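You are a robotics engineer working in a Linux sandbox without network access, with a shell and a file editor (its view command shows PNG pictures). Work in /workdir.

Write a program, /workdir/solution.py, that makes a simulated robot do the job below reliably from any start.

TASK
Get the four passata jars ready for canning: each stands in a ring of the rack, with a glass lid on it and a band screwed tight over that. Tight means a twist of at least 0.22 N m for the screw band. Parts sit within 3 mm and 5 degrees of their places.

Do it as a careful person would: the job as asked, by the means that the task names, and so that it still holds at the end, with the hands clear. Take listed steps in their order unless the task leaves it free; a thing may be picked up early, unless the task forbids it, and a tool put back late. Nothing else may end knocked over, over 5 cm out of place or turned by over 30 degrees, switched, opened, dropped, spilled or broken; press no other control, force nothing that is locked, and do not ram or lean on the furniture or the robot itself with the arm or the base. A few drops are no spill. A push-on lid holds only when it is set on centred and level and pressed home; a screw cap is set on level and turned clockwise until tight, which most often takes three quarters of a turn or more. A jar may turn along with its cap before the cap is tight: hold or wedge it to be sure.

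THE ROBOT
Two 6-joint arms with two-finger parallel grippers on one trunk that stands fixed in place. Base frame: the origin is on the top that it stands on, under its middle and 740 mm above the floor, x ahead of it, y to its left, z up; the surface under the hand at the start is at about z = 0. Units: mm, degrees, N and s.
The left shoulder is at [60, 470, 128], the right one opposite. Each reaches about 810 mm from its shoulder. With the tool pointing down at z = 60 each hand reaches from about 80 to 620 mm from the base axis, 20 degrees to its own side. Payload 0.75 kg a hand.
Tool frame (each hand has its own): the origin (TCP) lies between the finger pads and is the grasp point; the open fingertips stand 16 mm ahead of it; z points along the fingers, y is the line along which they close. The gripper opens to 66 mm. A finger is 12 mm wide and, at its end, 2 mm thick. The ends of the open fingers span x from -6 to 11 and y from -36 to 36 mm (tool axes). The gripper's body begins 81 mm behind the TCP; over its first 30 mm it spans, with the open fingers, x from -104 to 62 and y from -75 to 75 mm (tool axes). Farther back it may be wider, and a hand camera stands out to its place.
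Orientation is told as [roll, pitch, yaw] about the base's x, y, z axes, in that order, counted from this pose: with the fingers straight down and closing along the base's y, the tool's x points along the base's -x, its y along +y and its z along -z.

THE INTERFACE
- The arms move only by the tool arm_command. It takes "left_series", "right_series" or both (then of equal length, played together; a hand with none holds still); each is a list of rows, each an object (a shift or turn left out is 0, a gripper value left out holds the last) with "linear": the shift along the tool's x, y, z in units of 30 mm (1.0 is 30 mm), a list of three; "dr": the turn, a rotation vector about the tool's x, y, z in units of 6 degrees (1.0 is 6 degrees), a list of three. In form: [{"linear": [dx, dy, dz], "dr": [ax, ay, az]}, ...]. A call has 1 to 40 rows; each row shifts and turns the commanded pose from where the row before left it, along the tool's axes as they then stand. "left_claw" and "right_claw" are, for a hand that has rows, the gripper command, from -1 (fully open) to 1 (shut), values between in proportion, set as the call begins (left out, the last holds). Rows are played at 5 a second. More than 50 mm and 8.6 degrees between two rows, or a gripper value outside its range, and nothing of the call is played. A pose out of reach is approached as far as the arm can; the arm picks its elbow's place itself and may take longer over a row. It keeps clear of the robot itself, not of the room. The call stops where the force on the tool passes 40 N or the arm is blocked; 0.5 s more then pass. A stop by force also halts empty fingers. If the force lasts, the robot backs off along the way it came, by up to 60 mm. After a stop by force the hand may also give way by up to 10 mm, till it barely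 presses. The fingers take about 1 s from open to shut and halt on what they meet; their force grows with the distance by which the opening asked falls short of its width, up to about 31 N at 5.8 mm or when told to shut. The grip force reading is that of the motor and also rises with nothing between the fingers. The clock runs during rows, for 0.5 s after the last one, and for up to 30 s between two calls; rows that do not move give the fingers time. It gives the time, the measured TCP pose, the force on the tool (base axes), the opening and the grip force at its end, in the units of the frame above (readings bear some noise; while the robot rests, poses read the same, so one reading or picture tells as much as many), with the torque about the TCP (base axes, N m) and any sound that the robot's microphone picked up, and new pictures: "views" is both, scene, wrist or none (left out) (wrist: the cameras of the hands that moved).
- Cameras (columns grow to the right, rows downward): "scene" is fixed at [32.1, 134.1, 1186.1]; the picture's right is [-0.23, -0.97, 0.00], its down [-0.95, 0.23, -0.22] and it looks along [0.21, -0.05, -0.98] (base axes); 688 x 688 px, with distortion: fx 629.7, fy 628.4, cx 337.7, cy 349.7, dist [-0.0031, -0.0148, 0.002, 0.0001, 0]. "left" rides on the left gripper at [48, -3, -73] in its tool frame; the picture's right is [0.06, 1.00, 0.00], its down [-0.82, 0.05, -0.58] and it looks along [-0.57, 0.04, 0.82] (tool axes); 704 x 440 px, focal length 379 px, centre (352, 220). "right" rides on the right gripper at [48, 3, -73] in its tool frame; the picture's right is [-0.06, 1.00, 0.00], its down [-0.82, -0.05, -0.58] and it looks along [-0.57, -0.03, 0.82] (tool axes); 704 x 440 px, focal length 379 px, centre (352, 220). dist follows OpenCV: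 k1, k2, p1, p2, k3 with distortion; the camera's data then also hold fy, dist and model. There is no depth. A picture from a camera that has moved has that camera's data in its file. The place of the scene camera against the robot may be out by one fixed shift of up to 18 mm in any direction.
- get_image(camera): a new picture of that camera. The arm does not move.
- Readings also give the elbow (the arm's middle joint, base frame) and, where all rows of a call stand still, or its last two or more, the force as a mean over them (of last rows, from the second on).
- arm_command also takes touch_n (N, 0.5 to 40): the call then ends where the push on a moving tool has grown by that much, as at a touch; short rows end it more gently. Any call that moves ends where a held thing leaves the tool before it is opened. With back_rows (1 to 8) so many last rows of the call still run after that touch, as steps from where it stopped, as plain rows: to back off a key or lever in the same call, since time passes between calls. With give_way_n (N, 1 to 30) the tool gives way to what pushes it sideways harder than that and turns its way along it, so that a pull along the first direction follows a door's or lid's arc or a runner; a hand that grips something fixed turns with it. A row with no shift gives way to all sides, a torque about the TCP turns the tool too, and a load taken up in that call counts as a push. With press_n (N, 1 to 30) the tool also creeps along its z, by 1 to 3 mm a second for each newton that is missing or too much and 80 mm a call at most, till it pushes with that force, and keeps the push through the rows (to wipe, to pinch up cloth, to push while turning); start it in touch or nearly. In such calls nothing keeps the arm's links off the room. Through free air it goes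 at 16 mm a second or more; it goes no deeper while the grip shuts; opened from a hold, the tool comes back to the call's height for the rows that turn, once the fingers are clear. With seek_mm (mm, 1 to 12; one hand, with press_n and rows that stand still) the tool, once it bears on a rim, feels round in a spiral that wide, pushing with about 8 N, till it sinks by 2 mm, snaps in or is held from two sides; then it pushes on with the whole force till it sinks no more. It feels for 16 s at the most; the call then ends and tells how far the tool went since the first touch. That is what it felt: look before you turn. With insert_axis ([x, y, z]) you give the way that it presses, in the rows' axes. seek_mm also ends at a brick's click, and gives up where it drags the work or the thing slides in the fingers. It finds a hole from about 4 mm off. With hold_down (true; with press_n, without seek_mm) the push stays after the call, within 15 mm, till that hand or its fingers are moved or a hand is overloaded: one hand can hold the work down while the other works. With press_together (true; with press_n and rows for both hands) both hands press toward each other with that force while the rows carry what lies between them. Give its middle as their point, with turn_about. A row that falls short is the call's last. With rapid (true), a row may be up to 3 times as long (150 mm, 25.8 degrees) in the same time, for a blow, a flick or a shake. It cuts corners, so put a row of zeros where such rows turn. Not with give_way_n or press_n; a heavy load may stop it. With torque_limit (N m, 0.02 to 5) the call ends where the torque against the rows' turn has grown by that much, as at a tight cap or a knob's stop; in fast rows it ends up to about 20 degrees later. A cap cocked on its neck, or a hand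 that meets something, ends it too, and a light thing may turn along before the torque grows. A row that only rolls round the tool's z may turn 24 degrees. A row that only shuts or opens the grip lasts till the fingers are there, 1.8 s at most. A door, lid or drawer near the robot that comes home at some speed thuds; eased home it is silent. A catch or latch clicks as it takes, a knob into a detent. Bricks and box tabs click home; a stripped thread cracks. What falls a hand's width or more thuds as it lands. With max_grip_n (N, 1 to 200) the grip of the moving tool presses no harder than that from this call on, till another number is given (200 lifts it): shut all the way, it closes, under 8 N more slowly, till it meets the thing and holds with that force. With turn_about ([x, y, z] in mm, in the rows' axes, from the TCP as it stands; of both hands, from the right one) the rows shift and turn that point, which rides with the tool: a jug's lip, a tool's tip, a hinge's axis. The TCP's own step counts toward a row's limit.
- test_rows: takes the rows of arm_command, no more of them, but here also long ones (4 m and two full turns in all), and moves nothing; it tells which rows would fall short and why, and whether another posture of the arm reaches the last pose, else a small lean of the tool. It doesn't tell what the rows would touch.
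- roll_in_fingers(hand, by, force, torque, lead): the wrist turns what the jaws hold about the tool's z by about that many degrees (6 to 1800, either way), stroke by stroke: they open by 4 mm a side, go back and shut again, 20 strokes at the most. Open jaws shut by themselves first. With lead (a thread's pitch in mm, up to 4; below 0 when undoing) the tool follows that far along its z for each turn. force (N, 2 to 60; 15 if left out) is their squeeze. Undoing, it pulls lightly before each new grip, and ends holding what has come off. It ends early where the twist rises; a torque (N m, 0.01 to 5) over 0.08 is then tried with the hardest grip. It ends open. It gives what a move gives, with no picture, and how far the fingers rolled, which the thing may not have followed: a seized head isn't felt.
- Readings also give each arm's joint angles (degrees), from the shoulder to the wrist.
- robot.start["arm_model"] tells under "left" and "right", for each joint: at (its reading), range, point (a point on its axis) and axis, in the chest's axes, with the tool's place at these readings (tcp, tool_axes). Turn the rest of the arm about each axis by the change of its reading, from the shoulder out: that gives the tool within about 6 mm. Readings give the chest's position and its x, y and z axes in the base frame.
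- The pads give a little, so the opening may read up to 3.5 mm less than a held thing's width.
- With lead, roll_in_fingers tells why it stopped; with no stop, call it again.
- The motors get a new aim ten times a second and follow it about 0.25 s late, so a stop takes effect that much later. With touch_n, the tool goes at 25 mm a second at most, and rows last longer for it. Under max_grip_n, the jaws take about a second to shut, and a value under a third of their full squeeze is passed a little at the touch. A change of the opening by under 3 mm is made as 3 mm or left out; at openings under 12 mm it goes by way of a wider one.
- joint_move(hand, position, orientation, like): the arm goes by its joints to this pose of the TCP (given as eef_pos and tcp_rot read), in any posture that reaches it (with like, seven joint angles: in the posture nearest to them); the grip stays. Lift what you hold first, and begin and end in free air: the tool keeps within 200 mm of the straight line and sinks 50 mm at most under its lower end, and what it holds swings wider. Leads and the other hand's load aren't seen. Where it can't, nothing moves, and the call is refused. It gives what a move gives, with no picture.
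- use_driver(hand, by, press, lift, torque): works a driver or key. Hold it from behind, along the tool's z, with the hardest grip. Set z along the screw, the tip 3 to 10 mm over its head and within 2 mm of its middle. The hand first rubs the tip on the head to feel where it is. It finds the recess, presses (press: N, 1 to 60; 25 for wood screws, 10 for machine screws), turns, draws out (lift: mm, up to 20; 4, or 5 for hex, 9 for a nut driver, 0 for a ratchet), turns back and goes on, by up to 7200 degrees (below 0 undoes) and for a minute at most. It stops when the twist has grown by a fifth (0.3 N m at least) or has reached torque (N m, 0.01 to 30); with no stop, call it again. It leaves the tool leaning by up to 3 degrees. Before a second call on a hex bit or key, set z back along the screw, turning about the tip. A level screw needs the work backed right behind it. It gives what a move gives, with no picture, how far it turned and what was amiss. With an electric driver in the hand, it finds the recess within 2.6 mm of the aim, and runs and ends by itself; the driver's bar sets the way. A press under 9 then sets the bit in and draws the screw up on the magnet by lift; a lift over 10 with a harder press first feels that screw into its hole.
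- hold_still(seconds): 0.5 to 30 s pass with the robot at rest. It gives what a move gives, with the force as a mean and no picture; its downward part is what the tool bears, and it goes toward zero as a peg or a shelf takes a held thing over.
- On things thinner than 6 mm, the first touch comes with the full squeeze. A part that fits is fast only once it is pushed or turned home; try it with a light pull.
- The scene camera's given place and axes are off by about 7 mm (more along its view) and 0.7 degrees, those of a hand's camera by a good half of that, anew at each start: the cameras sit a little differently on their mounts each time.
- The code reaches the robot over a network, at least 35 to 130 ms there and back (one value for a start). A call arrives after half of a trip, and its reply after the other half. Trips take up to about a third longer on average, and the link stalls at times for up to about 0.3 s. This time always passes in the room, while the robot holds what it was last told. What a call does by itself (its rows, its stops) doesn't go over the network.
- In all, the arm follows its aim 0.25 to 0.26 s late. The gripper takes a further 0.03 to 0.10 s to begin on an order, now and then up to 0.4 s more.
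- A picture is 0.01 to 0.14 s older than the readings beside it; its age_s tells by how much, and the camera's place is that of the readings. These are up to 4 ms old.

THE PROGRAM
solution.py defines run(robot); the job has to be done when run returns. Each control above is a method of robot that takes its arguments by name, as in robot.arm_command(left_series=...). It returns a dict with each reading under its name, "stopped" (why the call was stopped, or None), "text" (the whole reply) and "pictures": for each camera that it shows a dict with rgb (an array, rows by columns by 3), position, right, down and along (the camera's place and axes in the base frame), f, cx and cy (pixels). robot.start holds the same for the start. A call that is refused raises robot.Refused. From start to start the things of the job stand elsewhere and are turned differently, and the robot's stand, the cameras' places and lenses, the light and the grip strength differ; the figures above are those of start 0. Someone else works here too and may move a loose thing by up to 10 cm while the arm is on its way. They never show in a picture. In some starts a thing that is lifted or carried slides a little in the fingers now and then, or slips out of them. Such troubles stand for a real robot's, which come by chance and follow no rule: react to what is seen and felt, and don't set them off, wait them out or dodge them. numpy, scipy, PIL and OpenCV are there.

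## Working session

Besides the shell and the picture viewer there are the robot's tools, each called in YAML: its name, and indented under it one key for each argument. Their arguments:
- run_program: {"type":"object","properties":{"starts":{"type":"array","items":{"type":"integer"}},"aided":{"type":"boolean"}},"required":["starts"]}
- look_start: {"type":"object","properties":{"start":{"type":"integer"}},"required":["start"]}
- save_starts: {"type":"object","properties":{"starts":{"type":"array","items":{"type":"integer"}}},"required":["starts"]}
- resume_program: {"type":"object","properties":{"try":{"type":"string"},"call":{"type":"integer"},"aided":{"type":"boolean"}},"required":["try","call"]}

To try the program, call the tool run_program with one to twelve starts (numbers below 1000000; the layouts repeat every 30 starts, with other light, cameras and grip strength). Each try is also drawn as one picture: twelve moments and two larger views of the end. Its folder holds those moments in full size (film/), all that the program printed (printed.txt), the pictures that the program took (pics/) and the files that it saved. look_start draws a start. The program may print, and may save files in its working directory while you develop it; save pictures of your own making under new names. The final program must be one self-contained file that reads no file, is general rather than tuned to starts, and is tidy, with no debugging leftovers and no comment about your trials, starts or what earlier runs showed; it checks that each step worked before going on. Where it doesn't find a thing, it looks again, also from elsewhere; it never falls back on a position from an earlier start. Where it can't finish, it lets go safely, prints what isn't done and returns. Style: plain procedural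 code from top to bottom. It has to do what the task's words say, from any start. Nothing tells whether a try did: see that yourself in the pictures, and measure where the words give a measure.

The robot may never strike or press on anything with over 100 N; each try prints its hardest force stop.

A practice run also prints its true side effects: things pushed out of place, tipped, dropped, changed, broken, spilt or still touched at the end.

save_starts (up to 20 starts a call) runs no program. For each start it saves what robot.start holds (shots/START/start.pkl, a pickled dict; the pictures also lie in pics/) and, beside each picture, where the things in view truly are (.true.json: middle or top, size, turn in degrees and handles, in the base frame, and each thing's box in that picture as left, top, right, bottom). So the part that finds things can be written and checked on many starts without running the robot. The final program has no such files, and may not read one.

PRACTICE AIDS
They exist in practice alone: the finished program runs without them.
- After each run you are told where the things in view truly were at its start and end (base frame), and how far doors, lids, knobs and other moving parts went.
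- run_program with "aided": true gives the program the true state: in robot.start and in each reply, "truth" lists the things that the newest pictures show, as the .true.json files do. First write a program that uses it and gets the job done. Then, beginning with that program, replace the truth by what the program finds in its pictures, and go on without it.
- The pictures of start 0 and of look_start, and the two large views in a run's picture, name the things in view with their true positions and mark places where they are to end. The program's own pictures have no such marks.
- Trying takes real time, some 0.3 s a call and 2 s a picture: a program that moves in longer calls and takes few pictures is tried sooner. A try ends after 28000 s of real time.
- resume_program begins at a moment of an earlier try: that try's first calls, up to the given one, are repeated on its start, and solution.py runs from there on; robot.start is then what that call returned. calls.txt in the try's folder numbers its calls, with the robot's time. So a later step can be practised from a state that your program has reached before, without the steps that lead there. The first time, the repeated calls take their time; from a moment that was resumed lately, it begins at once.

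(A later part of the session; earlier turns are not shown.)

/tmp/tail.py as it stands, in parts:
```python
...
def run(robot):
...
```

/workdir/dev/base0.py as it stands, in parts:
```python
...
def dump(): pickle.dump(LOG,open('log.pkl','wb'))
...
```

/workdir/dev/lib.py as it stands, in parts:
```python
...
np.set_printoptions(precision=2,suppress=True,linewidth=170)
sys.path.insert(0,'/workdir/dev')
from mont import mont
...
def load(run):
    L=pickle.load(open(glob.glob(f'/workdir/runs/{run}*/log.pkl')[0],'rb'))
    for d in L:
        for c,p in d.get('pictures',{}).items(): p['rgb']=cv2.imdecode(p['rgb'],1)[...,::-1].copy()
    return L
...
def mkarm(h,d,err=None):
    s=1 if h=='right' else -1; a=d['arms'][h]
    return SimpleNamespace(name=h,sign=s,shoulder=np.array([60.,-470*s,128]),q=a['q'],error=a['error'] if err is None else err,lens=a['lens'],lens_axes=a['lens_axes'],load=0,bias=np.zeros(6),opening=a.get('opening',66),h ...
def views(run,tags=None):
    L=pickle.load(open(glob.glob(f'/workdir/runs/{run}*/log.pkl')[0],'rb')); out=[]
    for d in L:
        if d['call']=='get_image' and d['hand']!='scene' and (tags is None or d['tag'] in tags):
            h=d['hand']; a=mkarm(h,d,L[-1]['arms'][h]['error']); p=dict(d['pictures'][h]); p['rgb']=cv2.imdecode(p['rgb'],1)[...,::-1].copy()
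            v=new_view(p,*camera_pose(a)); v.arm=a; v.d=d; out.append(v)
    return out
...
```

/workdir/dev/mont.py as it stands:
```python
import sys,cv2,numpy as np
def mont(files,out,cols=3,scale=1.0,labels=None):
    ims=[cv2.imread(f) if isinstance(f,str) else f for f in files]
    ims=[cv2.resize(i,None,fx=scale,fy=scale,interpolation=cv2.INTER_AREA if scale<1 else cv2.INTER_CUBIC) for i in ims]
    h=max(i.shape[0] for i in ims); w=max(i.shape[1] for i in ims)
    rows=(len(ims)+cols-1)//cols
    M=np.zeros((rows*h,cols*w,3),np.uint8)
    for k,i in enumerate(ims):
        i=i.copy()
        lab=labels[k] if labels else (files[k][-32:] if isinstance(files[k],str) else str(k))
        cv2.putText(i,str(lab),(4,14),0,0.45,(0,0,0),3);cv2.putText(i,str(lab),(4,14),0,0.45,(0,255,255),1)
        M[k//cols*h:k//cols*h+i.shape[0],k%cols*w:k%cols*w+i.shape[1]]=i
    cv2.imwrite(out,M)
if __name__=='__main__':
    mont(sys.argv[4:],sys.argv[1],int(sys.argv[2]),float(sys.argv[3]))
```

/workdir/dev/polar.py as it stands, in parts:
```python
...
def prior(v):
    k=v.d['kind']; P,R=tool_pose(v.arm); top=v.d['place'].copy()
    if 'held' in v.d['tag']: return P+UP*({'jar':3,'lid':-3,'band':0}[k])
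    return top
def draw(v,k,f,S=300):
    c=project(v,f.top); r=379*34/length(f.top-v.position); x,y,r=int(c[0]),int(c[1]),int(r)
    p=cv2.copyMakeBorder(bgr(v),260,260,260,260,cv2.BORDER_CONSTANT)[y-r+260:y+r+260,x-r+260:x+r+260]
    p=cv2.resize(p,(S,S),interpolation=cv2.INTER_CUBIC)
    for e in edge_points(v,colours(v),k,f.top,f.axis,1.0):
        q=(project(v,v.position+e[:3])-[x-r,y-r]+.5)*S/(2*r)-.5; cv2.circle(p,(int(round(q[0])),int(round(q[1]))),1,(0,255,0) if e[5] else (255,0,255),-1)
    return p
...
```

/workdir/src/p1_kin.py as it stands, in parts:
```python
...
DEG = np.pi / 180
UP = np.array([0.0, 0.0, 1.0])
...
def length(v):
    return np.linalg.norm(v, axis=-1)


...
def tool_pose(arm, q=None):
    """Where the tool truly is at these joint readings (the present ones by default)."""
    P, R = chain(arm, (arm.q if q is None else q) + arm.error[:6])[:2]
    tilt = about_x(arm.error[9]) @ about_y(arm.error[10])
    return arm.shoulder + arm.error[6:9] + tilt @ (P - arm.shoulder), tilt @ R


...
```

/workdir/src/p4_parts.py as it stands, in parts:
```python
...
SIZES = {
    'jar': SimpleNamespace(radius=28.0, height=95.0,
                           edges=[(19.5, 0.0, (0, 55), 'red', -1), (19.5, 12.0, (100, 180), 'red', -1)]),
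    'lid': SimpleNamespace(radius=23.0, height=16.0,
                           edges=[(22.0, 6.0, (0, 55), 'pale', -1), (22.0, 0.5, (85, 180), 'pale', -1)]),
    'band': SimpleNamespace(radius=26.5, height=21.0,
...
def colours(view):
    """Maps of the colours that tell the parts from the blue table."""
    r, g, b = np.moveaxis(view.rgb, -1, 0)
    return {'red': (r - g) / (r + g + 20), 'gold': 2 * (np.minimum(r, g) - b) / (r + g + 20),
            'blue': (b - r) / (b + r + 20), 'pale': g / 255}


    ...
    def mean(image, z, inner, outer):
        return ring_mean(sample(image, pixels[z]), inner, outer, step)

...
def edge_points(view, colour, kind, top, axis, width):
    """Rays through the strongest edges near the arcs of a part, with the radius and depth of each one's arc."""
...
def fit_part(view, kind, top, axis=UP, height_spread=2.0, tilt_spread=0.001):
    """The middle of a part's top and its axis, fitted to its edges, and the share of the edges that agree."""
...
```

run_program:
  starts: [11,15,17,19,22,24]
  aided: true

```text
start 11: the program ran to its end; ended at 703 s after 365 calls; force stops 0; side effects: none; picture: runs/017_start11/film.png
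truly, at the start (base frame, mm): canning rack middle [335.0, 141.0, 31.0], turned -83.0 degrees; glass lid middle [304.0, -97.0, 8.0], turned 46.0 degrees; passata jar middle [88.0, 112.0, 48.0], turned 48.0 degrees; glass lid middle [266.0, -18.0, 8.0], turned -8.0 degrees; passata jar middle [97.0, 248.0, 48.0], turned -107.0 degrees; glass lid middle [429.0, -59.0, 8.0], turned -137.0 degrees; passata jar middle [227.0, 467.0, 48.0], turned 40.0 degrees; glass lid middle [291.0, -182.0, 8.0], turned 159.0 degrees; screw band middle [489.0, -315.0, 11.0], turned 18.0 degrees; screw band middle [125.0, -160.0, 11.0], turned -14.0 degrees; screw band middle [435.0, -182.0, 11.0], turned 134.0 degrees; screw band middle [316.0, -346.0, 11.0], turned 27.0 degrees; canner load leaflet middle [586.0, 176.0, 133.0], turned -93.0 degrees
truly, at the end (base frame, mm): canning rack middle [335.0, 141.0, 31.0], turned -83.0 degrees; passata jar middle [296.0, 363.0, 48.0], turned 149.0 degrees; glass lid middle [305.0, -96.0, 8.0], turned 46.0 degrees; passata jar middle [88.0, 111.0, 48.0], turned 48.0 degrees; glass lid middle [266.0, -19.0, 8.0], turned -9.0 degrees; passata jar middle [95.0, 249.0, 48.0], turned -106.0 degrees; glass lid middle [428.0, -59.0, 8.0], turned -138.0 degrees; passata jar middle [226.0, 466.0, 48.0], turned 40.0 degrees; glass lid middle [290.0, -184.0, 8.0], turned 159.0 degrees; screw band middle [490.0, -315.0, 11.0], turned 18.0 degrees; screw band middle [124.0, -161.0, 11.0], turned -14.0 degrees; screw band middle [435.0, -182.0, 11.0], turned 133.0 degrees; screw band middle [316.0, -346.0, 11.0], turned 27.0 degrees; canner pot middle [595.0, 585.0, 80.0], turned -90.0 degrees
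t 249.4 j4.3 j4.2 j2.9 j1.0 l10.9 l10.3 l8.8 l5.6 b6.4 b4.2 b3.7 b3.4 105

start 15: the program ran to its end; ended at 965 s after 471 calls; force stops 0; side effects: none; picture: runs/017_start15/film.png
truly, at the start (base frame, mm): canning rack middle [214.0, 23.0, 31.0], turned -6.0 degrees; passata jar middle [-14.0, 327.0, 48.0], turned -58.0 degrees; glass lid middle [54.0, 189.0, 8.0], turned -29.0 degrees; passata jar middle [249.0, 261.0, 48.0], turned 119.0 degrees; glass lid middle [387.0, -205.0, 8.0], turned 148.0 degrees; passata jar middle [89.0, 284.0, 48.0], turned 135.0 degrees; glass lid middle [407.0, -70.0, 8.0], turned 110.0 degrees; passata jar middle [376.0, 220.0, 48.0], turned 67.0 degrees; glass lid middle [137.0, -289.0, 8.0], turned -80.0 degrees; screw band middle [286.0, -204.0, 11.0], turned -127.0 degrees; screw band middle [397.0, 126.0, 11.0], turned -59.0 degrees; screw band middle [382.0, 37.0, 11.0], turned 82.0 degrees; screw band middle [260.0, -380.0, 11.0], turned -29.0 degrees; canner load leaflet middle [561.0, 43.0, 133.0], turned -89.0 degrees
truly, at the end (base frame, mm): canning rack middle [214.0, 23.0, 31.0], turned -6.0 degrees; passata jar middle [-15.0, 327.0, 48.0], turned -58.0 degrees; glass lid middle [54.0, 189.0, 8.0], turned -28.0 degrees; passata jar middle [248.0, 263.0, 48.0], turned 119.0 degrees; glass lid middle [387.0, -206.0, 8.0], turned 148.0 degrees; passata jar middle [150.0, 344.0, 48.0], turned 139.0 degrees; glass lid middle [406.0, -70.0, 8.0], turned 110.0 degrees; passata jar middle [374.0, 222.0, 48.0], turned 68.0 degrees; glass lid middle [136.0, -289.0, 8.0], turned -80.0 degrees; screw band middle [289.0, -205.0, 11.0], turned -127.0 degrees; screw band middle [398.0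, 127.0, 11.0], turned -59.0 degrees; screw band middle [381.0, 37.0, 11.0], turned 82.0 degrees; screw band middle [259.0, -380.0, 11.0], turned -29.0 degrees; canner pot middle [545.0, 535.0, 80.0], turned -90.0 degrees
t 489.1 j12.9 j12.0 j6.0 j0.4 l24.5 l21.8 l16.3 l14.4 b20.4 b14.7 b13.3 b12.8 105
t 816.0 lid [ 392.39 -202.38] d [-0.61 -1.38  0.41] share 0.96 gap 44.0 44.0 ([4, 4, 12], 0) ([4, 4, 14], 3)

start 17: the program ran to its end; ended at 722 s after 362 calls; force stops 0; side effects: none; picture: runs/017_start17/film.png
truly, at the start (base frame, mm): canning rack middle [323.0, -15.0, 31.0], turned -3.0 degrees; passata jar middle [251.0, 186.0, 48.0], turned -20.0 degrees; glass lid middle [459.0, -185.0, 8.0], turned 78.0 degrees; passata jar middle [152.0, 301.0, 48.0], turned 3.0 degrees; glass lid middle [337.0, -282.0, 8.0], turned -104.0 degrees; passata jar middle [334.0, 184.0, 48.0], turned -89.0 degrees; glass lid middle [250.0, -441.0, 8.0], turned -51.0 degrees; passata jar middle [314.0, 376.0, 48.0], turned 57.0 degrees; glass lid middle [90.0, -104.0, 8.0], turned -71.0 degrees; screw band middle [534.0, -320.0, 11.0], turned -29.0 degrees; screw band middle [379.0, -196.0, 11.0], turned 80.0 degrees; screw band middle [259.0, -194.0, 11.0], turned 28.0 degrees; screw band middle [456.0, -459.0, 11.0], turned 81.0 degrees; canner pot middle [595.0, 435.0, 80.0], turned -90.0 degrees
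truly, at the end (base frame, mm): canning rack middle [323.0, -15.0, 31.0], turned -3.0 degrees; passata jar middle [251.0, 187.0, 48.0], turned -20.0 degrees; glass lid middle [458.0, -184.0, 8.0], turned 80.0 degrees; passata jar middle [151.0, 303.0, 48.0], turned 3.0 degrees; glass lid middle [336.0, -282.0, 8.0], turned -103.0 degrees; passata jar middle [334.0, 184.0, 48.0], turned -89.0 degrees; glass lid middle [249.0, -442.0, 8.0], turned -51.0 degrees; passata jar middle [315.0, 375.0, 48.0], turned 57.0 degrees; glass lid middle [89.0, -106.0, 8.0], turned -71.0 degrees; screw band middle [534.0, -322.0, 11.0], turned -29.0 degrees; screw band middle [378.0, -196.0, 11.0], turned 80.0 degrees; screw band middle [260.0, -194.0, 11.0], turned 28.0 degrees; screw band middle [457.0, -457.0, 11.0], turned 81.0 degrees; canner pot middle [595.0, 435.0, 80.0], turned -90.0 degrees
t 266.5 j4.2 j4.0 j3.5 j2.2 l8.6 l8.1 l7.5 l7.3 b7.6 b7.2 b5.6 b3.6 105

start 19: the program ran to its end; ended at 786 s after 396 calls; force stops 0; side effects: none; picture: runs/017_start19/film.png
truly, at the start (base frame, mm): canning rack middle [388.0, 79.0, 31.0], turned 90.0 degrees; passata jar middle [222.0, 132.0, 48.0], turned 96.0 degrees; glass lid middle [202.0, 270.0, 8.0], turned 154.0 degrees; passata jar middle [272.0, 361.0, 48.0], turned -162.0 degrees; glass lid middle [320.0, -104.0, 8.0], turned 131.0 degrees; passata jar middle [128.0, 172.0, 48.0], turned -82.0 degrees; glass lid middle [142.0, 63.0, 8.0], turned 97.0 degrees; passata jar middle [392.0, 431.0, 48.0], turned 88.0 degrees; glass lid middle [177.0, -397.0, 8.0], turned 170.0 degrees; screw band middle [498.0, -213.0, 11.0], turned 37.0 degrees; screw band middle [263.0, -406.0,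 11.0], turned -153.0 degrees; screw band middle [80.0, -149.0, 11.0], turned 13.0 degrees; screw band middle [552.0, -366.0, 11.0], turned -82.0 degrees; canner load leaflet middle [617.0, 94.0, 133.0], turned -91.0 degrees
truly, at the end (base frame, mm): canning rack middle [388.0, 79.0, 31.0], turned 90.0 degrees; passata jar middle [221.0, 131.0, 48.0], turned 96.0 degrees; glass lid middle [202.0, 271.0, 8.0], turned 154.0 degrees; passata jar middle [271.0, 360.0, 48.0], turned -162.0 degrees; glass lid middle [318.0, -106.0, 8.0], turned 131.0 degrees; passata jar middle [129.0, 174.0, 48.0], turned -80.0 degrees; glass lid middle [142.0, 62.0, 8.0], turned 97.0 degrees; passata jar middle [392.0, 432.0, 48.0], turned 89.0 degrees; glass lid middle [172.0, -402.0, 8.0], turned 171.0 degrees; screw band middle [495.0, -215.0, 11.0], turned 31.0 degrees; screw band middle [263.0, -406.0, 11.0], turned -153.0 degrees; screw band middle [80.0, -149.0, 11.0], turned 13.0 degrees; screw band middle [551.0, -366.0, 11.0], turned -80.0 degrees; canner pot middle [595.0, 535.0, 80.0], turned -90.0 degrees
t 241.0 j4.6 j4.2 j3.8 j3.3 l10.0 l9.4 l7.0 l6.8 b4.2 b3.4 b3.2 b3.1 105
t 350.6 jar [128.56 174.16] d [-0.44  0.16  2.37] share 1.00 gap 45.8 45.5 ([-2, -1, 45], 0) ([-3, -1, 50], 2)
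t 647.8 band [ 553.56 -363.89] d [1.56 2.11 0.27] share 1.00 gap 51.9 51.9 ([-6, -2, 21], 0) ([-6, -1, 22], 5)
t 703.4 band [ 264.63 -404.45] d [ 0.63 -2.45  0.93] share 0.97 gap 0.0 0.0 ([-6, -2, 72], 0) ([-15, -3, 94], 0)
t 762.5 band [  81.92 -148.35] d [0.92 1.65 1.  ] share 0.84 gap 0.0 0.0 ([-9, 0, 69], 0) ([-20, 1, 88], 0)

start 22: the program ran to its end; ended at 751 s after 372 calls; force stops 0; side effects: none; picture: runs/017_start22/film.png
truly, at the start (base frame, mm): canning rack middle [352.0, -47.0, 31.0], turned -83.0 degrees; passata jar middle [293.0, 128.0, 48.0], turned 21.0 degrees; glass lid middle [301.0, -378.0, 8.0], turned -141.0 degrees; passata jar middle [177.0, 320.0, 48.0], turned 63.0 degrees; glass lid middle [380.0, -315.0, 8.0], turned 100.0 degrees; passata jar middle [89.0, 145.0, 48.0], turned 108.0 degrees; glass lid middle [504.0, -486.0, 8.0], turned -6.0 degrees; passata jar middle [394.0, 168.0, 48.0], turned 93.0 degrees; glass lid middle [48.0, -289.0, 8.0], turned -90.0 degrees; screw band middle [392.0, -469.0, 11.0], turned 111.0 degrees; screw band middle [430.0, -239.0, 11.0], turned -163.0 degrees; screw band middle [306.0, -268.0, 11.0], turned 2.0 degrees; screw band middle [231.0, -494.0, 11.0], turned 108.0 degrees; canner pot middle [595.0, 385.0, 80.0], turned -90.0 degrees
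truly, at the end (base frame, mm): canning rack middle [352.0, -47.0, 31.0], turned -83.0 degrees; passata jar middle [293.0, 127.0, 48.0], turned 23.0 degrees; glass lid middle [299.0, -378.0, 8.0], turned -141.0 degrees; passata jar middle [176.0, 321.0, 48.0], turned 63.0 degrees; glass lid middle [380.0, -316.0, 8.0], turned 100.0 degrees; passata jar middle [88.0, 145.0, 48.0], turned 109.0 degrees; glass lid middle [502.0, -485.0, 8.0], turned -6.0 degrees; passata jar middle [393.0, 168.0, 48.0], turned 93.0 degrees; glass lid middle [48.0, -289.0, 8.0], turned -91.0 degrees; screw band middle [392.0, -469.0, 11.0], turned 111.0 degrees; screw band middle [429.0, -237.0, 11.0], turned -163.0 degrees; screw band middle [306.0, -267.0, 11.0], turned 2.0 degrees; screw band middle [232.0, -494.0, 11.0], turned 109.0 degrees; canner pot middle [595.0, 385.0, 80.0], turned -90.0 degrees
t 276.5 j4.6 j4.1 j3.7 j2.2 l9.2 l8.5 l7.7 l2.3 b8.3 b6.6 b5.6 b1.9 105

start 24: the program ran to its end; ended at 686 s after 356 calls; force stops 0; side effects: none; picture: runs/017_start24/film.png
truly, at the start (base frame, mm): canning rack middle [349.0, 59.0, 31.0], turned 174.0 degrees; passata jar middle [156.0, 135.0, 48.0], turned 164.0 degrees; glass lid middle [253.0, -121.0, 8.0], turned 116.0 degrees; passata jar middle [238.0, 254.0, 48.0], turned -77.0 degrees; glass lid middle [419.0, -275.0, 8.0], turned -168.0 degrees; passata jar middle [383.0, 338.0, 48.0], turned 32.0 degrees; glass lid middle [139.0, 51.0, 8.0], turned -9.0 degrees; passata jar middle [265.0, 546.0, 48.0], turned 88.0 degrees; glass lid middle [218.0, -245.0, 8.0], turned -144.0 degrees; screw band middle [136.0, -86.0, 11.0], turned 104.0 degrees; screw band middle [187.0, -371.0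, 11.0], turned 70.0 degrees; screw band middle [341.0, -231.0, 11.0], turned 168.0 degrees; screw band middle [420.0, -167.0, 11.0], turned -81.0 degrees; canner load leaflet middle [605.0, 144.0, 133.0], turned -95.0 degrees
truly, at the end (base frame, mm): canning rack middle [349.0, 59.0, 31.0], turned 174.0 degrees; passata jar middle [156.0, 135.0, 48.0], turned 165.0 degrees; glass lid middle [252.0, -121.0, 8.0], turned 116.0 degrees; passata jar middle [330.0, 217.0, 48.0], turned -82.0 degrees; glass lid middle [420.0, -275.0, 8.0], turned -168.0 degrees; passata jar middle [383.0, 336.0, 48.0], turned 32.0 degrees; glass lid middle [141.0, 51.0, 8.0], turned -9.0 degrees; passata jar middle [265.0, 547.0, 48.0], turned 88.0 degrees; glass lid middle [218.0, -244.0, 8.0], turned -143.0 degrees; screw band middle [138.0, -87.0, 11.0], turned 104.0 degrees; screw band middle [188.0, -371.0, 11.0], turned 69.0 degrees; screw band middle [342.0, -232.0, 11.0], turned 168.0 degrees; screw band middle [420.0, -167.0, 11.0], turned -81.0 degrees; canner pot middle [595.0, 585.0, 80.0], turned -90.0 degrees
t 254.3 j5.1 j4.8 j4.2 j3.2 l10.4 l10.3 l10.0 l9.4 b6.0 b4.4 b4.2 b3.1 105
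t 675.4 band [ 183.8 -371.1] d [-2.2  -2.1   0.79] share 1.00 gap 51.8 51.8 ([-3, -3, 9], 1) ([-3, -3, 12], 3)
```

```bash
cd /workdir; cat > /tmp/a.py <<'E'
import sys; sys.path.insert(0,'/workdir/dev')
from lib import *
L=pickle.load(open('/workdir/runs/017_start19/log.pkl','rb'))
prev=None
for d in L:
    if 'goal' in d and d['hand']=='right' and 520<d['time']<660:
        a=mkarm('right',d); e=tool_pose(a,d['q'])[0]-tool_pose(a,d['goal'])[0]
        print(d['n'],d['time'],d['stack'][3:5],tool_pose(a,d['goal'])[0].round(),e.round(1),(d['goal']/DEG).round(), d['text'][:150].replace('\n',' ') if length(e)>6 and prev is None else '')
        if length(e)>6: prev=d
E
python3 /tmp/a.py | cut -c1-330 | head -50
```

```text
258 520.4 ['move', 'settle'] [ 178. -396.   19.] [-0.4  0.4  0.7] [ 33. -27. 160.  -2.  47.   1.] 
260 525.0 ['move', 'run'] [ 178. -396.   59.] [-0.5 -0.3  0.4] [ 33. -35. 155.  -2.  60.   1.] 
262 527.3 ['move', 'run'] [ 177. -396.  144.] [-0.1 -0.5  1.1] [ 33. -43. 141.  -2.  81.   1.] 
263 529.3 ['move', 'run'] [ 150. -366.  144.] [-0.7 -0.7 -0.6] [ 50. -43. 141.  -2.  81.   1.] 
264 531.3 ['move', 'run'] [ 177. -396.  144.] [-0.3 -0.3  0.6] [ 33. -43. 141.  -2.  81.   1.] 
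265 533.6 ['move', 'run'] [ 177. -396.   59.] [-0.2  2.2  0.6] [ 33. -35. 155.  -2.  60.   1.] 
267 535.4 ['move', 'settle'] [ 178. -396.   20.] [-0.4  1.4 19.9] [ 33. -27. 160.  -2.  48.   1.] time: 535.4 left_eef_pos: [283.6, 528.7, 261.1] left_tcp_rot: [-0.1, 0.0, 15.8] left_contact_force: [-0.4, -0.3, 0.1] left_ft_torque: [0.04, -0.03, 0.
268 536.4 ['move', 'settle'] [ 178. -396.   20.] [-7.3 -3.9 21.4] [ 33. -27. 160.  -2.  48.   1.] 
269 537.2 ['move', 'settle'] [ 178. -396.   20.] [-7.3 -4.  21.7] [ 33. -27. 160.  -2.  48.   1.] 
270 538.0 ['move', 'settle'] [ 178. -396.   20.] [-7.3 -3.9 21.8] [ 33. -27. 160.  -2.  48.   1.] 
271 538.9 ['move', 'settle'] [ 178. -396.   20.] [-7.2 -3.9 21.8] [ 33. -27. 160.  -2.  48.   1.] 
273 543.0 ['move', 'run'] [ 178. -396.   80.] [-3.1 -4.2 24.5] [ 33. -38. 152.  -2.  66.   1.] 
274 546.8 ['move', 'travel'] [ 490. -215.   81.] [-4.2  1.8 12. ] [31. 31. 72. -2. 76. 15.] 
276 549.2 ['move', 'run'] [ 448. -195.   91.] [-3.8 -1.9 11.1] [36. 26. 79. -2. 74. 20.] 
278 551.9 ['move', 'run'] [ 464. -252.   91.] [-4.6 -0.1 11.7] [29. 23. 85. -2. 72. 13.] 
280 554.9 ['move', 'run'] [ 495. -213.   49.] [-5.7 -1.5 12.1] [31. 34. 74. -2. 72. 15.] 
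282 557.0 ['move', 'settle'] [ 500. -211.   46.] [-8.7 -2.7  8.6] [31. 35. 72. -2. 72. 15.] 
283 558.8 ['move', 'settle'] [ 500. -211.   46.] [-7.2 -2.7  9.3] [31. 35. 72. -2. 72. 15.] 
284 560.6 ['move', 'settle'] [ 500. -211.   46.] [-6.2 -3.8 10. ] [31. 35. 72. -2. 72. 15.] 
285 562.5 ['move', 'settle'] [ 500. -211.   46.] [-4.9 -2.8 10.2] [31. 35. 72. -2. 72. 15.] 
286 564.3 ['move', 'settle'] [ 500. -211.   46.] [-4.1 -2.6 10.5] [31. 35. 72. -2. 72. 15.] 
287 566.9 ['move', 'settle'] [ 500. -211.   21.] [-7.  -4.  10.4] [31. 37. 74. -2. 68. 15.] 
288 568.7 ['move', 'settle'] [ 500. -211.   21.] [-6.  -4.4 10.4] [31. 37. 74. -2. 68. 15.] 
289 570.5 ['move', 'settle'] [ 500. -211.   21.] [-6.6 -4.1 10.5] [31. 37. 74. -2. 68. 15.] 
290 572.5 ['move', 'settle'] [ 500. -211.   21.] [-6.7 -3.7 10.4] [31. 37. 74. -2. 68. 15.] 
291 574.3 ['move', 'settle'] [ 500. -211.   21.] [-6.9 -4.9  9.8] [31. 37. 74. -2. 68. 15.] 
294 579.3 ['move', 'run'] [ 500. -211.   61.] [-4.3 -2.7  7.8] [31. 35. 71. -2. 74. 15.] 
296 581.4 ['move', 'run'] [ 495. -214.  146.] [1.7 0.5 8.9] [31. 32. 58. -2. 92. 15.] 
297 584.4 ['move', 'run'] [400. -98. 145.] [-0.5 -0.4  9.1] [48. 32. 58. -2. 92. 15.] 
298 587.2 ['move', 'run'] [ 495. -214.  146.] [-1.3 -1.5  8.3] [31. 32. 58. -2. 92. 15.] 
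299 589.2 ['move', 'run'] [ 495. -214.   69.] [-4.4 -2.5 12. ] [31. 35. 69. -2. 78. 15.] 
301 592.6 ['move', 'settle'] [ 500. -211.   30.] [-6.3 -3.8 11.9] [31. 37. 74. -2. 70. 15.] 
302 594.4 ['move', 'settle'] [ 500. -211.   30.] [-5.9 -3.2 11.4] [31. 37. 74. -2. 70. 15.] 
303 596.2 ['move', 'settle'] [ 500. -211.   30.] [-7.  -3.6 12. ] [31. 37. 74. -2. 70. 15.] 
304 598.1 ['move', 'settle'] [ 500. -211.   30.] [-6.6 -4.5 11.4] [31. 37. 74. -2. 70. 15.] 
305 599.9 ['move', 'settle'] [ 500. -211.   30.] [-6.9 -3.3 10.4] [31. 37. 74. -2. 70. 15.] 
307 604.1 ['move', 'run'] [ 500. -211.   90.] [-2.9 -2.7  7.8] [31. 33. 68. -2. 79. 15.] 
308 606.6 ['move', 'travel'] [ 544. -368.   81.] [-2.5 -1.3  9.1] [13. 30. 74. -2. 75.  0.] 
310 608.9 ['move', 'run'] [ 503. -344.   91.] [-2.4 -3.1 11.7] [17. 23. 84. -2. 72.  4.] 
312 611.5 ['move', 'run'] [ 516. -403.   91.] [-2.7 -1.2 13.2] [ 9. 23. 84. -2. 72. -3.] 
314 614.4 ['move', 'run'] [ 549. -365.   49.] [-3.4 -3.2 13.8] [13. 33. 76. -2. 71.  0.] 
316 616.5 ['move', 'settle'] [ 554. -364.   46.] [-6.9 -3.2 10. ] [13. 34. 74. -2. 71.  0.] 
317 618.4 ['move', 'settle'] [ 554. -364.   46.] [-5.4 -2.1 10.3] [13. 34. 74. -2. 71.  0.] 
318 620.2 ['move', 'settle'] [ 554. -364.   46.] [-5.2 -1.7 10. ] [13. 34. 74. -2. 71.  0.] 
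319 622.0 ['move', 'settle'] [ 554. -364.   46.] [-7.2 -1.5  8.2] [13. 34. 74. -2. 71.  0.] 
320 623.8 ['move', 'settle'] [ 554. -364.   46.] [-7.4 -1.9  8.7] [13. 34. 74. -2. 71.  0.] 
321 626.4 ['move', 'settle'] [ 554. -364.   21.] [-7.3 -1.1 13.3] [13. 36. 76. -2. 68.  0.] 
322 628.2 ['move', 'settle'] [ 554. -364.   21.] [-5.4 -1.4 11.5] [13. 36. 76. -2. 68.  0.] 
323 630.0 ['move', 'settle'] [ 554. -364.   21.] [-6.9 -1.4 10.6] [13. 36. 76. -2. 68.  0.] 
324 631.9 ['move', 'settle'] [ 554. -364.   21.] [-7.7 -1.8 10.7] [13. 36. 76. -2. 68.  0.] 
```

```bash
cd /workdir; cat > /tmp/a.py <<'E'
import sys; sys.path.insert(0,'/workdir/dev')
from lib import *
import re,collections
L=pickle.load(open('/workdir/runs/017_start19/log.pkl','rb'))
for n in(267,268):
    print([l for l in L[n]['text'].split('\n') if not l.startswith('left')], L[n].get('stopped')); print({k:v for k,v in L[n].items() if not k.startswith(('left','right','text','truth','arms','pictures'))}.keys())
C=collections.Counter()
for f in glob.glob('/workdir/runs/01[4-7]*/log.pkl'):
    for d in pickle.load(open(f,'rb')):
        for l in d.get('text','').split('\n'):
            if not re.match(r'(left_|right_|time|chest)',l): C[re.sub(r'[-\d.]+','#',l)[:200]]+=1
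for k,v in C.most_common(): print(v,k)
E
python3 /tmp/a.py | cut -c1-1200
```

```text
['time: 535.4', 'right_eef_pos: [177.8, -397.2, 40.3]', 'right_tcp_rot: [-1.2, -0.3, 33.9]', 'right_contact_force: [-0.3, 1.1, 0.4]', 'right_ft_torque: [-0.04, 0.04, -0.01]', 'right_finger_gap: 44.4', 'right_finger_force: 26.4', 'right_joint angles: [33.5, -31.6, 0.0, 157.2, -1.5, 54.1, 0.5]', 'right_elbow: [-29.0, -529.1, 415.0]', "right hand out of reach, approached as far as the arm can: row 5 (row 5: the arm would meet the robot's body; short by 8.0 mm and 0.0 degrees)", "right joints allow a turn about the tool's z of: [0.0, 0.0]", 'chest position: [-0.0, -0.2, 128.1]', 'chest axes: [[1.0, 0.0, 0.0], [0.0, 1.0, 0.0], [0.0, 0.0, 1.0]]'] None
dict_keys(['stopped', 'time', 'chest position', 'chest axes', 'call', 'n', 'kw', 'hand', 'tag', 'stack', 'goal', 'q', 'lead', 'dq', 'tau'])
['time: 536.4', 'right_eef_pos: [171.1, -402.7, 41.9]', 'right_tcp_rot: [-1.5, 1.8, 33.9]', 'right_contact_force: [3.4, 4.0, -10.8]', 'right_ft_torque: [0.13, -0.15, -0.04]', 'right_finger_gap: 44.4', 'right_finger_force: 27.2', 'right_joint angles: [33.5, -32.2, 0.0, 157.2, -1.8, 56.8, 0.5]', 'right_elbow: [-30.9, -530.0, 413.9]', "right hand out of reach, approached as far as the arm can: row 2 (row 2: the arm would meet the robot's body; short by 7.0 mm and 0.0 degrees)", "right joints allow a turn about the tool's z of: [0.0, 0.0]", 'chest position: [-0.0, -0.2, 128.1]', 'chest axes: [[1.0, 0.0, 0.0], [0.0, 1.0, 0.0], [0.0, 0.0, 1.0]]'] None
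dict_keys(['stopped', 'time', 'chest position', 'chest axes', 'call', 'n', 'kw', 'hand', 'tag', 'stack', 'goal', 'q', 'lead', 'dq', 'tau'])
1382 right joints allow a turn about the tool's z of: [#, #]
1143 taken
1061 left joints allow a turn about the tool's z of: [#, #]
164 stops so far: #, the hardest at # N
5 right hand out of reach, approached as far as the arm can: row # (row #: the arm would meet the robot's body; short by # mm and # degrees)
1 stopped in row # (right hand): the force on the tool passed its limit at # N (the readings are from after the stop); the commanded pose is now the measured one
1 stopped in row # (left hand): the force on the tool passed its limit at # N (the readings are from after the stop); the commanded pose is now the measured one
```

```bash
cd /workdir; cat > /tmp/a.py <<'E'
import sys; sys.path.insert(0,'/workdir/dev')
from lib import *
for run,old,new in(('017_start15',(89,284),(150,344)),('017_start24',(238,254),(330,217))):
    L=pickle.load(open(f'/workdir/runs/{run}/log.pkl','rb')); lo=None; fi=None
    for d in L:
        for t in d.get('truth',[]):
            if 'jar' in t['name']:
                if length(np.array(t['centre'][:2])-old)<5: lo=d['n']
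                if fi is None and length(np.array(t['centre'][:2])-new)<8: fi=d['n']
    print(run,lo,fi)
    for d in L[max(lo-1,0):fi+1][:14]:
        if 'left_eef_pos' in d: print('  ',d['n'],d['time'],d['tag'],d['left_eef_pos'],d['right_eef_pos'])
E
python3 /tmp/a.py | cut -c1-200
```

```text
017_start15 276 277
   275 584.9 held2 [94.6, 294.1, 152.1] [272.4, -538.2, 259.4]
   277 588.0 look [94.5, 291.0, 114.4] [272.4, -538.2, 259.4]
017_start24 169 170
   168 358.6 held2 [158.7, 134.7, 94.0] [283.3, -537.9, 261.1]
   169 361.0 held2 [159.5, 136.6, 152.2] [283.3, -537.9, 261.1]
   170 365.8 held2 [253.6, 545.0, 153.7] [283.3, -537.9, 261.1]
```

```bash
cd /workdir; cat > /tmp/a.py <<'E'
import sys; sys.path.insert(0,'/workdir/dev')
from lib import *
for run,a,b in(('017_start15',262,284),('017_start24',120,171)):
    L=pickle.load(open(f'/workdir/runs/{run}/log.pkl','rb'))
    for d in L[a:b]:
        J=[[int(x) for x in t['centre']] for t in d.get('truth',[]) if 'jar' in t['name']]
        if 'left_eef_pos' in d and (run[-2:]=='15' and d['n']>272 or d['stack'][0]=='set_fingers' or d['n']>165): print('  ',d['n'],d['time'],d['stack'][0],d['left_eef_pos'],d['left_finger_gap'],J)
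        elif d['call']=='get_image' and d['n']>165: print('  ',d['n'],'pic',J)
E
python3 /tmp/a.py | cut -c1-200
```

```text
   262 559.2 play [375.2, 222.9, 91.4] 65.8 [[-14, 327, 48], [248, 263, 48], [89, 284, 48], [376, 220, 48]]
   263 pic [[-14, 327, 48], [248, 263, 48], [89, 284, 48], [376, 220, 48]]
   264 562.0 set_fingers [375.6, 223.7, 91.3] 46.8 [[-14, 327, 48], [248, 263, 48], [89, 284, 48], [376, 220, 48]]
   265 564.1 play [376.7, 223.0, 129.8] 46.8 [[-14, 327, 48], [248, 263, 48], [89, 284, 48], [377, 220, 86]]
   266 pic [[-14, 327, 48], [248, 263, 48], [89, 284, 48], [377, 220, 86]]
   267 566.5 play [376.4, 223.2, 214.6] 46.8 [[-14, 327, 48], [248, 263, 48], [89, 284, 48], [376, 221, 171]]
   268 569.2 play [289.6, 139.3, 216.9] 46.8 [[-14, 327, 48], [248, 263, 48], [89, 284, 48], [288, 136, 174]]
   269 571.9 play [377.4, 223.9, 214.8] 46.8 [[-14, 327, 48], [248, 263, 48], [89, 284, 48], [377, 221, 171]]
   270 574.1 play [377.3, 224.4, 130.1] 46.8 [[-14, 327, 48], [248, 263, 48], [89, 284, 48], [377, 221, 86]]
   271 pic [[-14, 327, 48], [248, 263, 48], [89, 284, 48], [377, 221, 86]]
   272 577.2 play [374.7, 225.3, 91.5] 46.8 [[-14, 327, 48], [248, 263, 48], [89, 284, 48], [375, 222, 48]]
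   273 579.0 set_fingers [375.5, 225.0, 91.6] 65.8 [[-14, 327, 48], [248, 263, 48], [89, 284, 48], [374, 222, 48]]
   274 581.5 play [376.0, 224.4, 151.0] 65.8 [[-14, 327, 48], [248, 263, 48], [89, 284, 48], [374, 222, 48]]
   275 584.9 play [94.6, 294.1, 152.1] 65.8 [[-14, 327, 48], [248, 263, 48], [89, 284, 48], [374, 222, 48]]
   276 pic [[-14, 327, 48], [248, 263, 48], [89, 284, 48], [374, 222, 48]]
   277 588.0 play [94.5, 291.0, 114.4] 65.8 [[-14, 327, 48], [248, 263, 48], [150, 344, 48], [374, 222, 48]]
   278 589.5 play [95.0, 288.9, 114.9] 65.8 [[-14, 327, 48], [248, 263, 48], [150, 344, 48], [374, 222, 48]]
   279 591.7 play [95.1, 288.5, 91.0] 65.8 [[-14, 327, 48], [248, 263, 48], [150, 344, 48], [374, 222, 48]]
   280 593.2 play [93.7, 290.2, 89.1] 65.8 [[-14, 327, 48], [248, 263, 48], [150, 344, 48], [374, 222, 48]]
   281 596.2 set_fingers [94.2, 290.3, 89.2] 0.0 [[-14, 327, 48], [248, 263, 48], [150, 344, 48], [374, 222, 48]]
   282 598.5 play [94.3, 288.7, 131.4] 0.0 [[-14, 327, 48], [248, 263, 48], [150, 344, 48], [374, 222, 48]]
   283 pic [[-14, 327, 48], [248, 263, 48], [150, 344, 48], [374, 222, 48]]
   128 292.6 set_fingers [383.8, 339.1, 92.6] 66.0 [[156, 135, 48], [238, 254, 48], [383, 336, 48], [265, 546, 48]]
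   141 311.1 set_fingers [240.3, 255.8, 92.2] 46.5 [[156, 135, 48], [238, 254, 48], [383, 336, 48], [265, 546, 48]]
   150 326.9 set_fingers [240.3, 253.9, 93.2] 66.0 [[156, 135, 48], [236, 251, 48], [383, 336, 48], [265, 546, 48]]
   159 343.0 set_fingers [158.7, 136.2, 92.6] 46.2 [[156, 135, 48], [236, 251, 48], [383, 336, 48], [265, 546, 48]]
   166 pic [[156, 137, 84], [236, 251, 48], [383, 336, 48], [265, 546, 48]]
   167 357.0 play [158.4, 136.2, 93.9] 45.5 [[156, 135, 48], [236, 251, 48], [383, 336, 48], [265, 546, 48]]
   168 358.6 set_fingers [158.7, 134.7, 94.0] 66.0 [[156, 135, 48], [236, 251, 48], [383, 336, 48], [265, 546, 48]]
   169 361.0 play [159.5, 136.6, 152.2] 66.0 [[156, 135, 48], [236, 251, 48], [383, 336, 48], [265, 546, 48]]
   170 365.8 play [253.6, 545.0, 153.7] 66.0 [[156, 135, 48], [330, 217, 48], [383, 336, 48], [265, 546, 48]]
```

```bash
cd /workdir; cat > /tmp/a.py <<'E'
import sys; sys.path.insert(0,'/workdir/dev')
from polar import *
ims={k:[] for k in SIZES}; D=[]
for run in ['016_start6']+['017_start%d'%s for s in (11,15,17,19,22,24)]:
    V=views(run,['look','open','held','held2']); seen=set()
    for v in V:
        k=v.d['kind']; top=prior(v); held='held' in v.d['tag']
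        f=fit_part(v,k,top,UP,3,3*DEG if held else .001)
        if (k,held) not in seen and f.share>.2: seen.add((k,held)); ims[k].append(draw(v,k,f,230))
        v.run=run; v.f=f; v.rgb=v.rgb.astype('u1'); v.d={a:v.d[a] for a in('tag','kind','part','place','n')}; D.append(v)
pickle.dump(D,open('/workdir/dev/parts.pkl','wb'))
mont(ims['lid'][::2]+ims['lid'][1::2]+ims['band'][::2]+ims['band'][1::2],'/workdir/view/a.png',7)
for k in SIZES: print(k,np.percentile([v.f.share for v in D if v.d['kind']==k],[0,2,5,10,25,50]))
E
python3 /tmp/a.py
```

```text
jar [0.16 0.97 0.99 1.   1.   1.  ]
lid [0.79 0.83 0.86 0.87 0.91 0.96]
band [0.09 0.14 0.84 0.89 0.97 1.  ]
```

View /workdir/view/a.png

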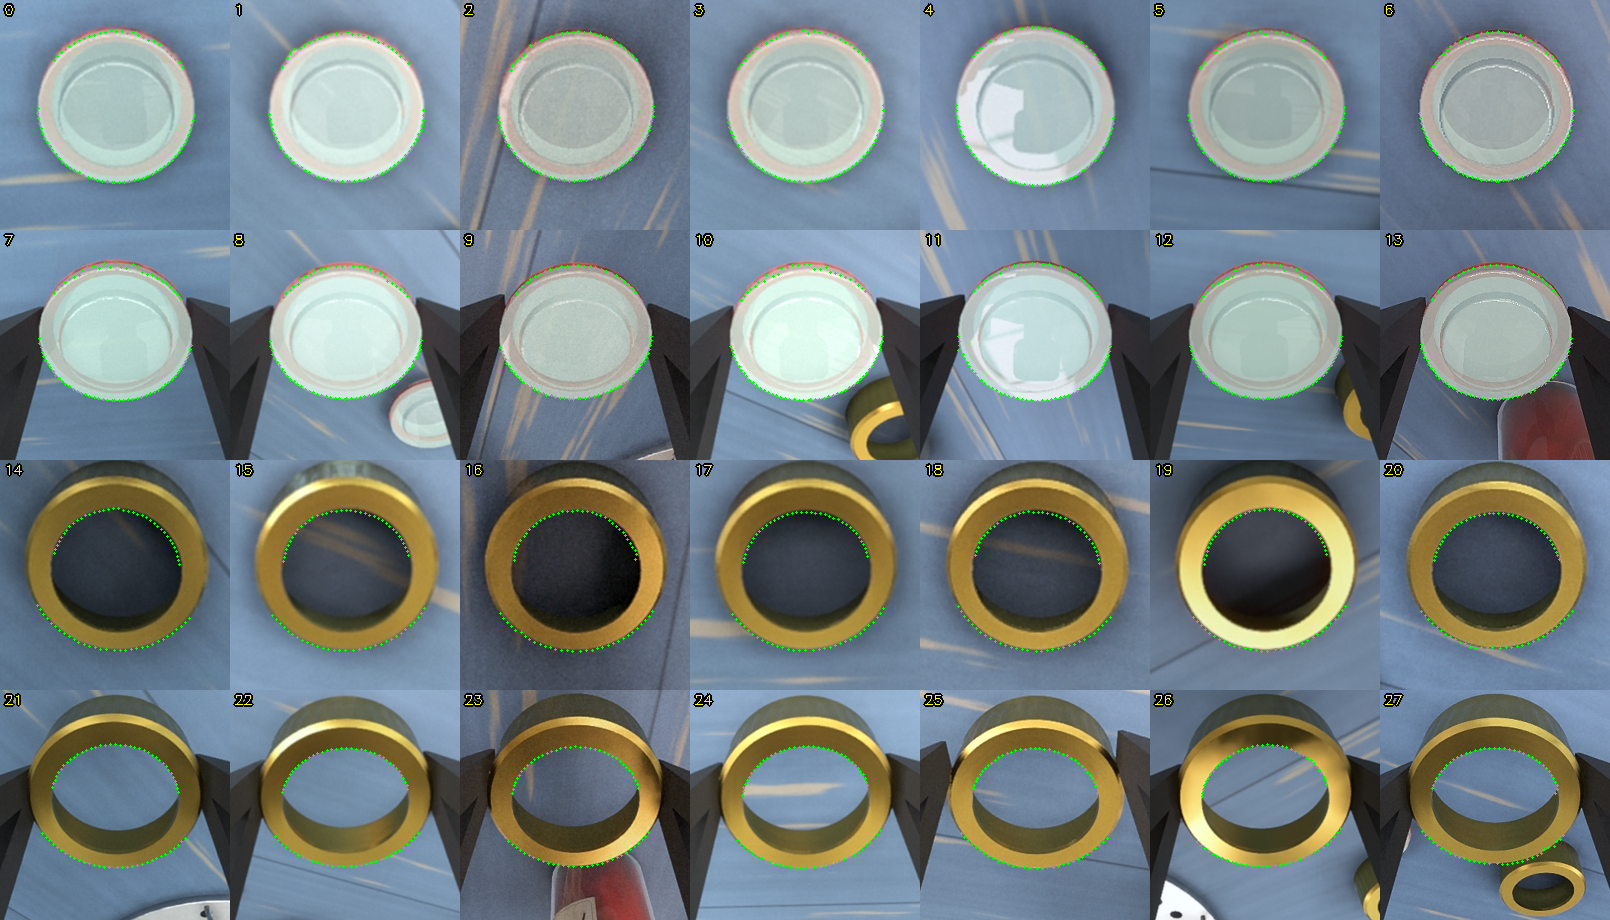

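```bash
cd /workdir; cat > dev/bundle.py <<'E'
import sys; sys.path.insert(0,'/workdir/dev')
from polar import *
D=pickle.load(open('/workdir/dev/parts.pkl','rb'))
for v in D: v.rgb=v.rgb.astype('f4')
SIZES['lid'].edges=[(22.0,7.5,(0,48),'red',-1),(22.0,0.5,(85,180),'pale',-1)]
SIZES['band'].edges=[(18.5,0.0,(0,75),'gold',1),(25.5,0.3,(115,180),'gold',-1),(26.2,2.0,(0,60),'gold',-1)]
def evaluate(k):
    G={}
    for v in D:
        if v.d['kind']==k:
            held='held' in v.d['tag']; v.f=fit_part(v,k,v.f.top,UP,3,3*DEG if held else .001)
            if v.f.share>.6: G.setdefault((v.run,v.d['part']),[]).append(v)
    return G
for k in SIZES:
  for it in range(2):
    G=evaluate(k); E=SIZES[k].edges; n=len(E)
    # linear bundle: unknown constants + part position + view shift
    H=np.zeros((2*n,2*n)); b=np.zeros(2*n); res=[[] for _ in E]
    for g in G.values():
        g=[v for v in g if 'held' not in v.d['tag']]
        if len(g)<4: continue
        c0=np.mean([v.f.top for v in g],0); rows=[]; rhs=[]; m=2*n+3+3*len(g)
        for j,v in enumerate(g):
            e=edge_points(v,colours(v),k,v.f.top,UP,1.0); e=e[e[:,5]>0]
            for x in e:
                a=[i for i,ed in enumerate(E) if abs(ed[0]-x[3])+abs(ed[1]-x[4])<1e-6][0]
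                def off(c,dep): t=(c[2]-dep-v.position[2])/x[2]; d=(v.position+t*x[:3]-c)[:2]; return length(d)-x[3],d/length(d)
                o1,_=off(v.f.top,x[4]); res[a].append(o1)
                if abs(o1)>.5: continue
                o,u=off(c0,x[4]); dz=u@x[:2]/x[2]; r=np.zeros(m); J=np.r_[-u,dz]
                r[2*a]=-1; r[2*a+1]=-dz; r[2*n:2*n+3]=J; r[2*n+3+3*j:2*n+6+3*j]=J; rows.append(r/.25); rhs.append(-o/.25)
            for i in range(3): r=np.zeros(m); r[2*n+3+3*j+i]=1/.35; rows.append(r); rhs.append(0)
        r=np.zeros(m); r[2*n+2]=1/1.0; rows.append(r); rhs.append(SIZES[k].height-c0[2])
        A=np.array(rows); N=A.T@A; y=A.T@rhs; s=slice(0,2*n); t=slice(2*n,None); K=N[s,t]@np.linalg.inv(N[t,t])
        H+=N[s,s]-K@N[t,s]; b+=y[s]-K@y[t]
    d=np.linalg.solve(H,b); sd=np.sqrt(np.diag(np.linalg.inv(H)))
    SIZES[k].edges=[(round(e[0]+d[2*i],2),round(e[1]+d[2*i+1],2),*e[2:]) for i,e in enumerate(E)]
  print(k,[(float(e[0]),float(e[1])) for e in SIZES[k].edges],sd,'res',['%.2f/%.2f'%(np.median(r),np.percentile(np.abs(r),90)) for r in res])
  G=evaluate(k); out={'look':[],'open':[],'tilt':[],'z':[]}
  for g in G.values():
    R=tool_pose(g[0].arm)[1]; out['z'].append(g[0].f.top[2]-SIZES[k].height)
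    o=[v for v in g if v.d['tag']=='open']; h=[v for v in g if v.d['tag']=='held']
    if o: out['look'].append(R.T@(g[0].f.top-o[0].f.top))
    if o and h:
        rel=lambda v:tool_pose(v.arm)[1].T@(v.f.top-tool_pose(v.arm)[0]); out['open'].append(rel(h[0])-rel(o[0]))
    if h: out['tilt'].append(np.r_[(R.T@h[0].f.axis)[:2]/DEG,(tool_pose(h[0].arm)[1].T@(h[0].f.top-tool_pose(h[0].arm)[0]))[1]])
  for a,x in out.items(): print('   ',a,np.round(np.median(x,0),2),np.round(1.48*np.median(abs(np.array(x)-np.median(x,0)),0),2),np.round(np.max(np.abs(x),0),1))
E
python3 dev/bundle.py
```

```text
jar [(20.16, -0.38), (20.21, 13.49)] [0.04 0.31 0.03 0.32] res ['-0.00/0.10', '0.00/0.10']
    look [-0.03  0.06 -0.35] [0.15 0.16 0.19] [0.4 0.3 0.9]
    open [-0.03  0.03  0.33] [0.51 0.42 0.16] [0.7 1.1 0.7]
    tilt [0.01 0.1  0.03] [0.31 0.26 0.2 ] [0.7 1.  0.4]
    z 0.19 0.36 1.1
lid [(23.57, 9.57), (22.89, 4.25)] [0.05 0.32 0.03 0.31] res ['0.00/0.10', '0.00/0.10']
    look [0.32 0.01 0.23] [0.23 0.17 0.2 ] [0.8 0.3 0.6]
    open [ 0.33 -0.12  0.01] [0.72 0.44 0.1 ] [1.2 1.3 0.4]
    tilt [-0.22 -0.02 -0.06] [0.26 0.23 0.06] [0.9 0.5 0.2]
    z -0.21 0.28 0.8
band [(18.36, 0.06), (25.85, 0.22), (26.67, 2.12)] [0.03 0.31 0.05 0.31 0.04 0.32] res ['-0.10/0.60', '-0.00/0.10', '0.10/0.90']
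    look [ 0.16 -0.1  -0.77] [0.24 0.15 0.3 ] [0.6 0.3 1.2]
    open [-0.02 -0.35  0.65] [0.35 0.42 0.2 ] [3.1 3.1 0.9]
    tilt [ 1.31 -0.06 -0.06] [0.46 0.33 0.12] [3.1 1.5 0.4]
    z 0.31 0.43 1.5
```

```bash
cd /workdir; python3 - <<'E'
s=open('src/p4_parts.py').read()
s=s.replace("'blue': (b - r) / (b + r + 20), 'pale': g / 255}","'blue': (b - r) / (b + r + 20), 'pale': g / 255, 'warm': (r - b) / 255}")
open('src/p4_parts.py','w').write(s)
s=open('dev/bundle.py').read()
s=s.replace("[(18.5,0.0,(0,75),'gold',1),(25.5,0.3,(115,180),'gold',-1),(26.2,2.0,(0,60),'gold',-1)]","eval(sys.argv[1])").replace("for k in SIZES:\n  for it","for k in ['band']:\n  for it")
open('dev/bundle2.py','w').write(s)
E
python3 dev/bundle2.py "[(18.5,0.0,(0,75),'warm',1),(25.8,0.3,(115,180),'warm',-1)]" & python3 dev/bundle2.py "[(18.5,0.0,(0,75),'warm',1),(25.8,0.3,(115,180),'warm',-1),(26.4,2.0,(0,55),'warm',-1)]" > /tmp/o2; wait; cat /tmp/o2;  python3 dev/bundle2.py "[(18.5,0.0,(0,75),'warm',1),(25.8,0.3,(115,180),'gold',-1)]"
```

```text
band [(18.68, -0.56), (25.53, 0.06)] [0.03 0.31 0.04 0.31] res ['0.00/0.10', '0.00/0.10']
    look [-0.04 -0.09 -0.22] [0.07 0.15 0.19] [0.3 0.3 1. ]
    open [ 0.31 -0.32 -0.24] [0.23 0.27 0.15] [2.8 2.9 0.6]
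    tilt [ 0.07 -0.1  -0.02] [0.33 0.24 0.17] [2.  0.9 0.4]
    z 0.19 0.25 0.9
band [(18.78, -0.26), (25.6, 0.43), (26.48, 1.8)] [0.03 0.31 0.04 0.31 0.04 0.31] res ['0.00/0.10', '0.00/0.10', '-0.00/0.20']
    look [ 0.03 -0.09 -0.14] [0.11 0.15 0.16] [0.4 0.3 0.9]
    open [ 0.06 -0.34  0.19] [0.25 0.3  0.09] [3.  3.  0.4]
    tilt [ 0.54 -0.1  -0.04] [0.32 0.22 0.15] [2.5 1.1 0.4]
    z 0.04 0.27 0.8
band [(18.78, 0.04), (25.94, 0.5)] [0.03 0.31 0.04 0.31] res ['0.00/0.10', '0.00/0.10']
    look [ 0.07 -0.1  -0.31] [0.1  0.17 0.36] [0.5 0.3 0.8]
    open [ 0.31 -0.31 -0.26] [0.21 0.25 0.13] [2.7 3.  0.4]
    tilt [-0.07 -0.14 -0.03] [0.34 0.34 0.15] [1.9 1.1 0.4]
    z 0.1 0.33 0.6
```

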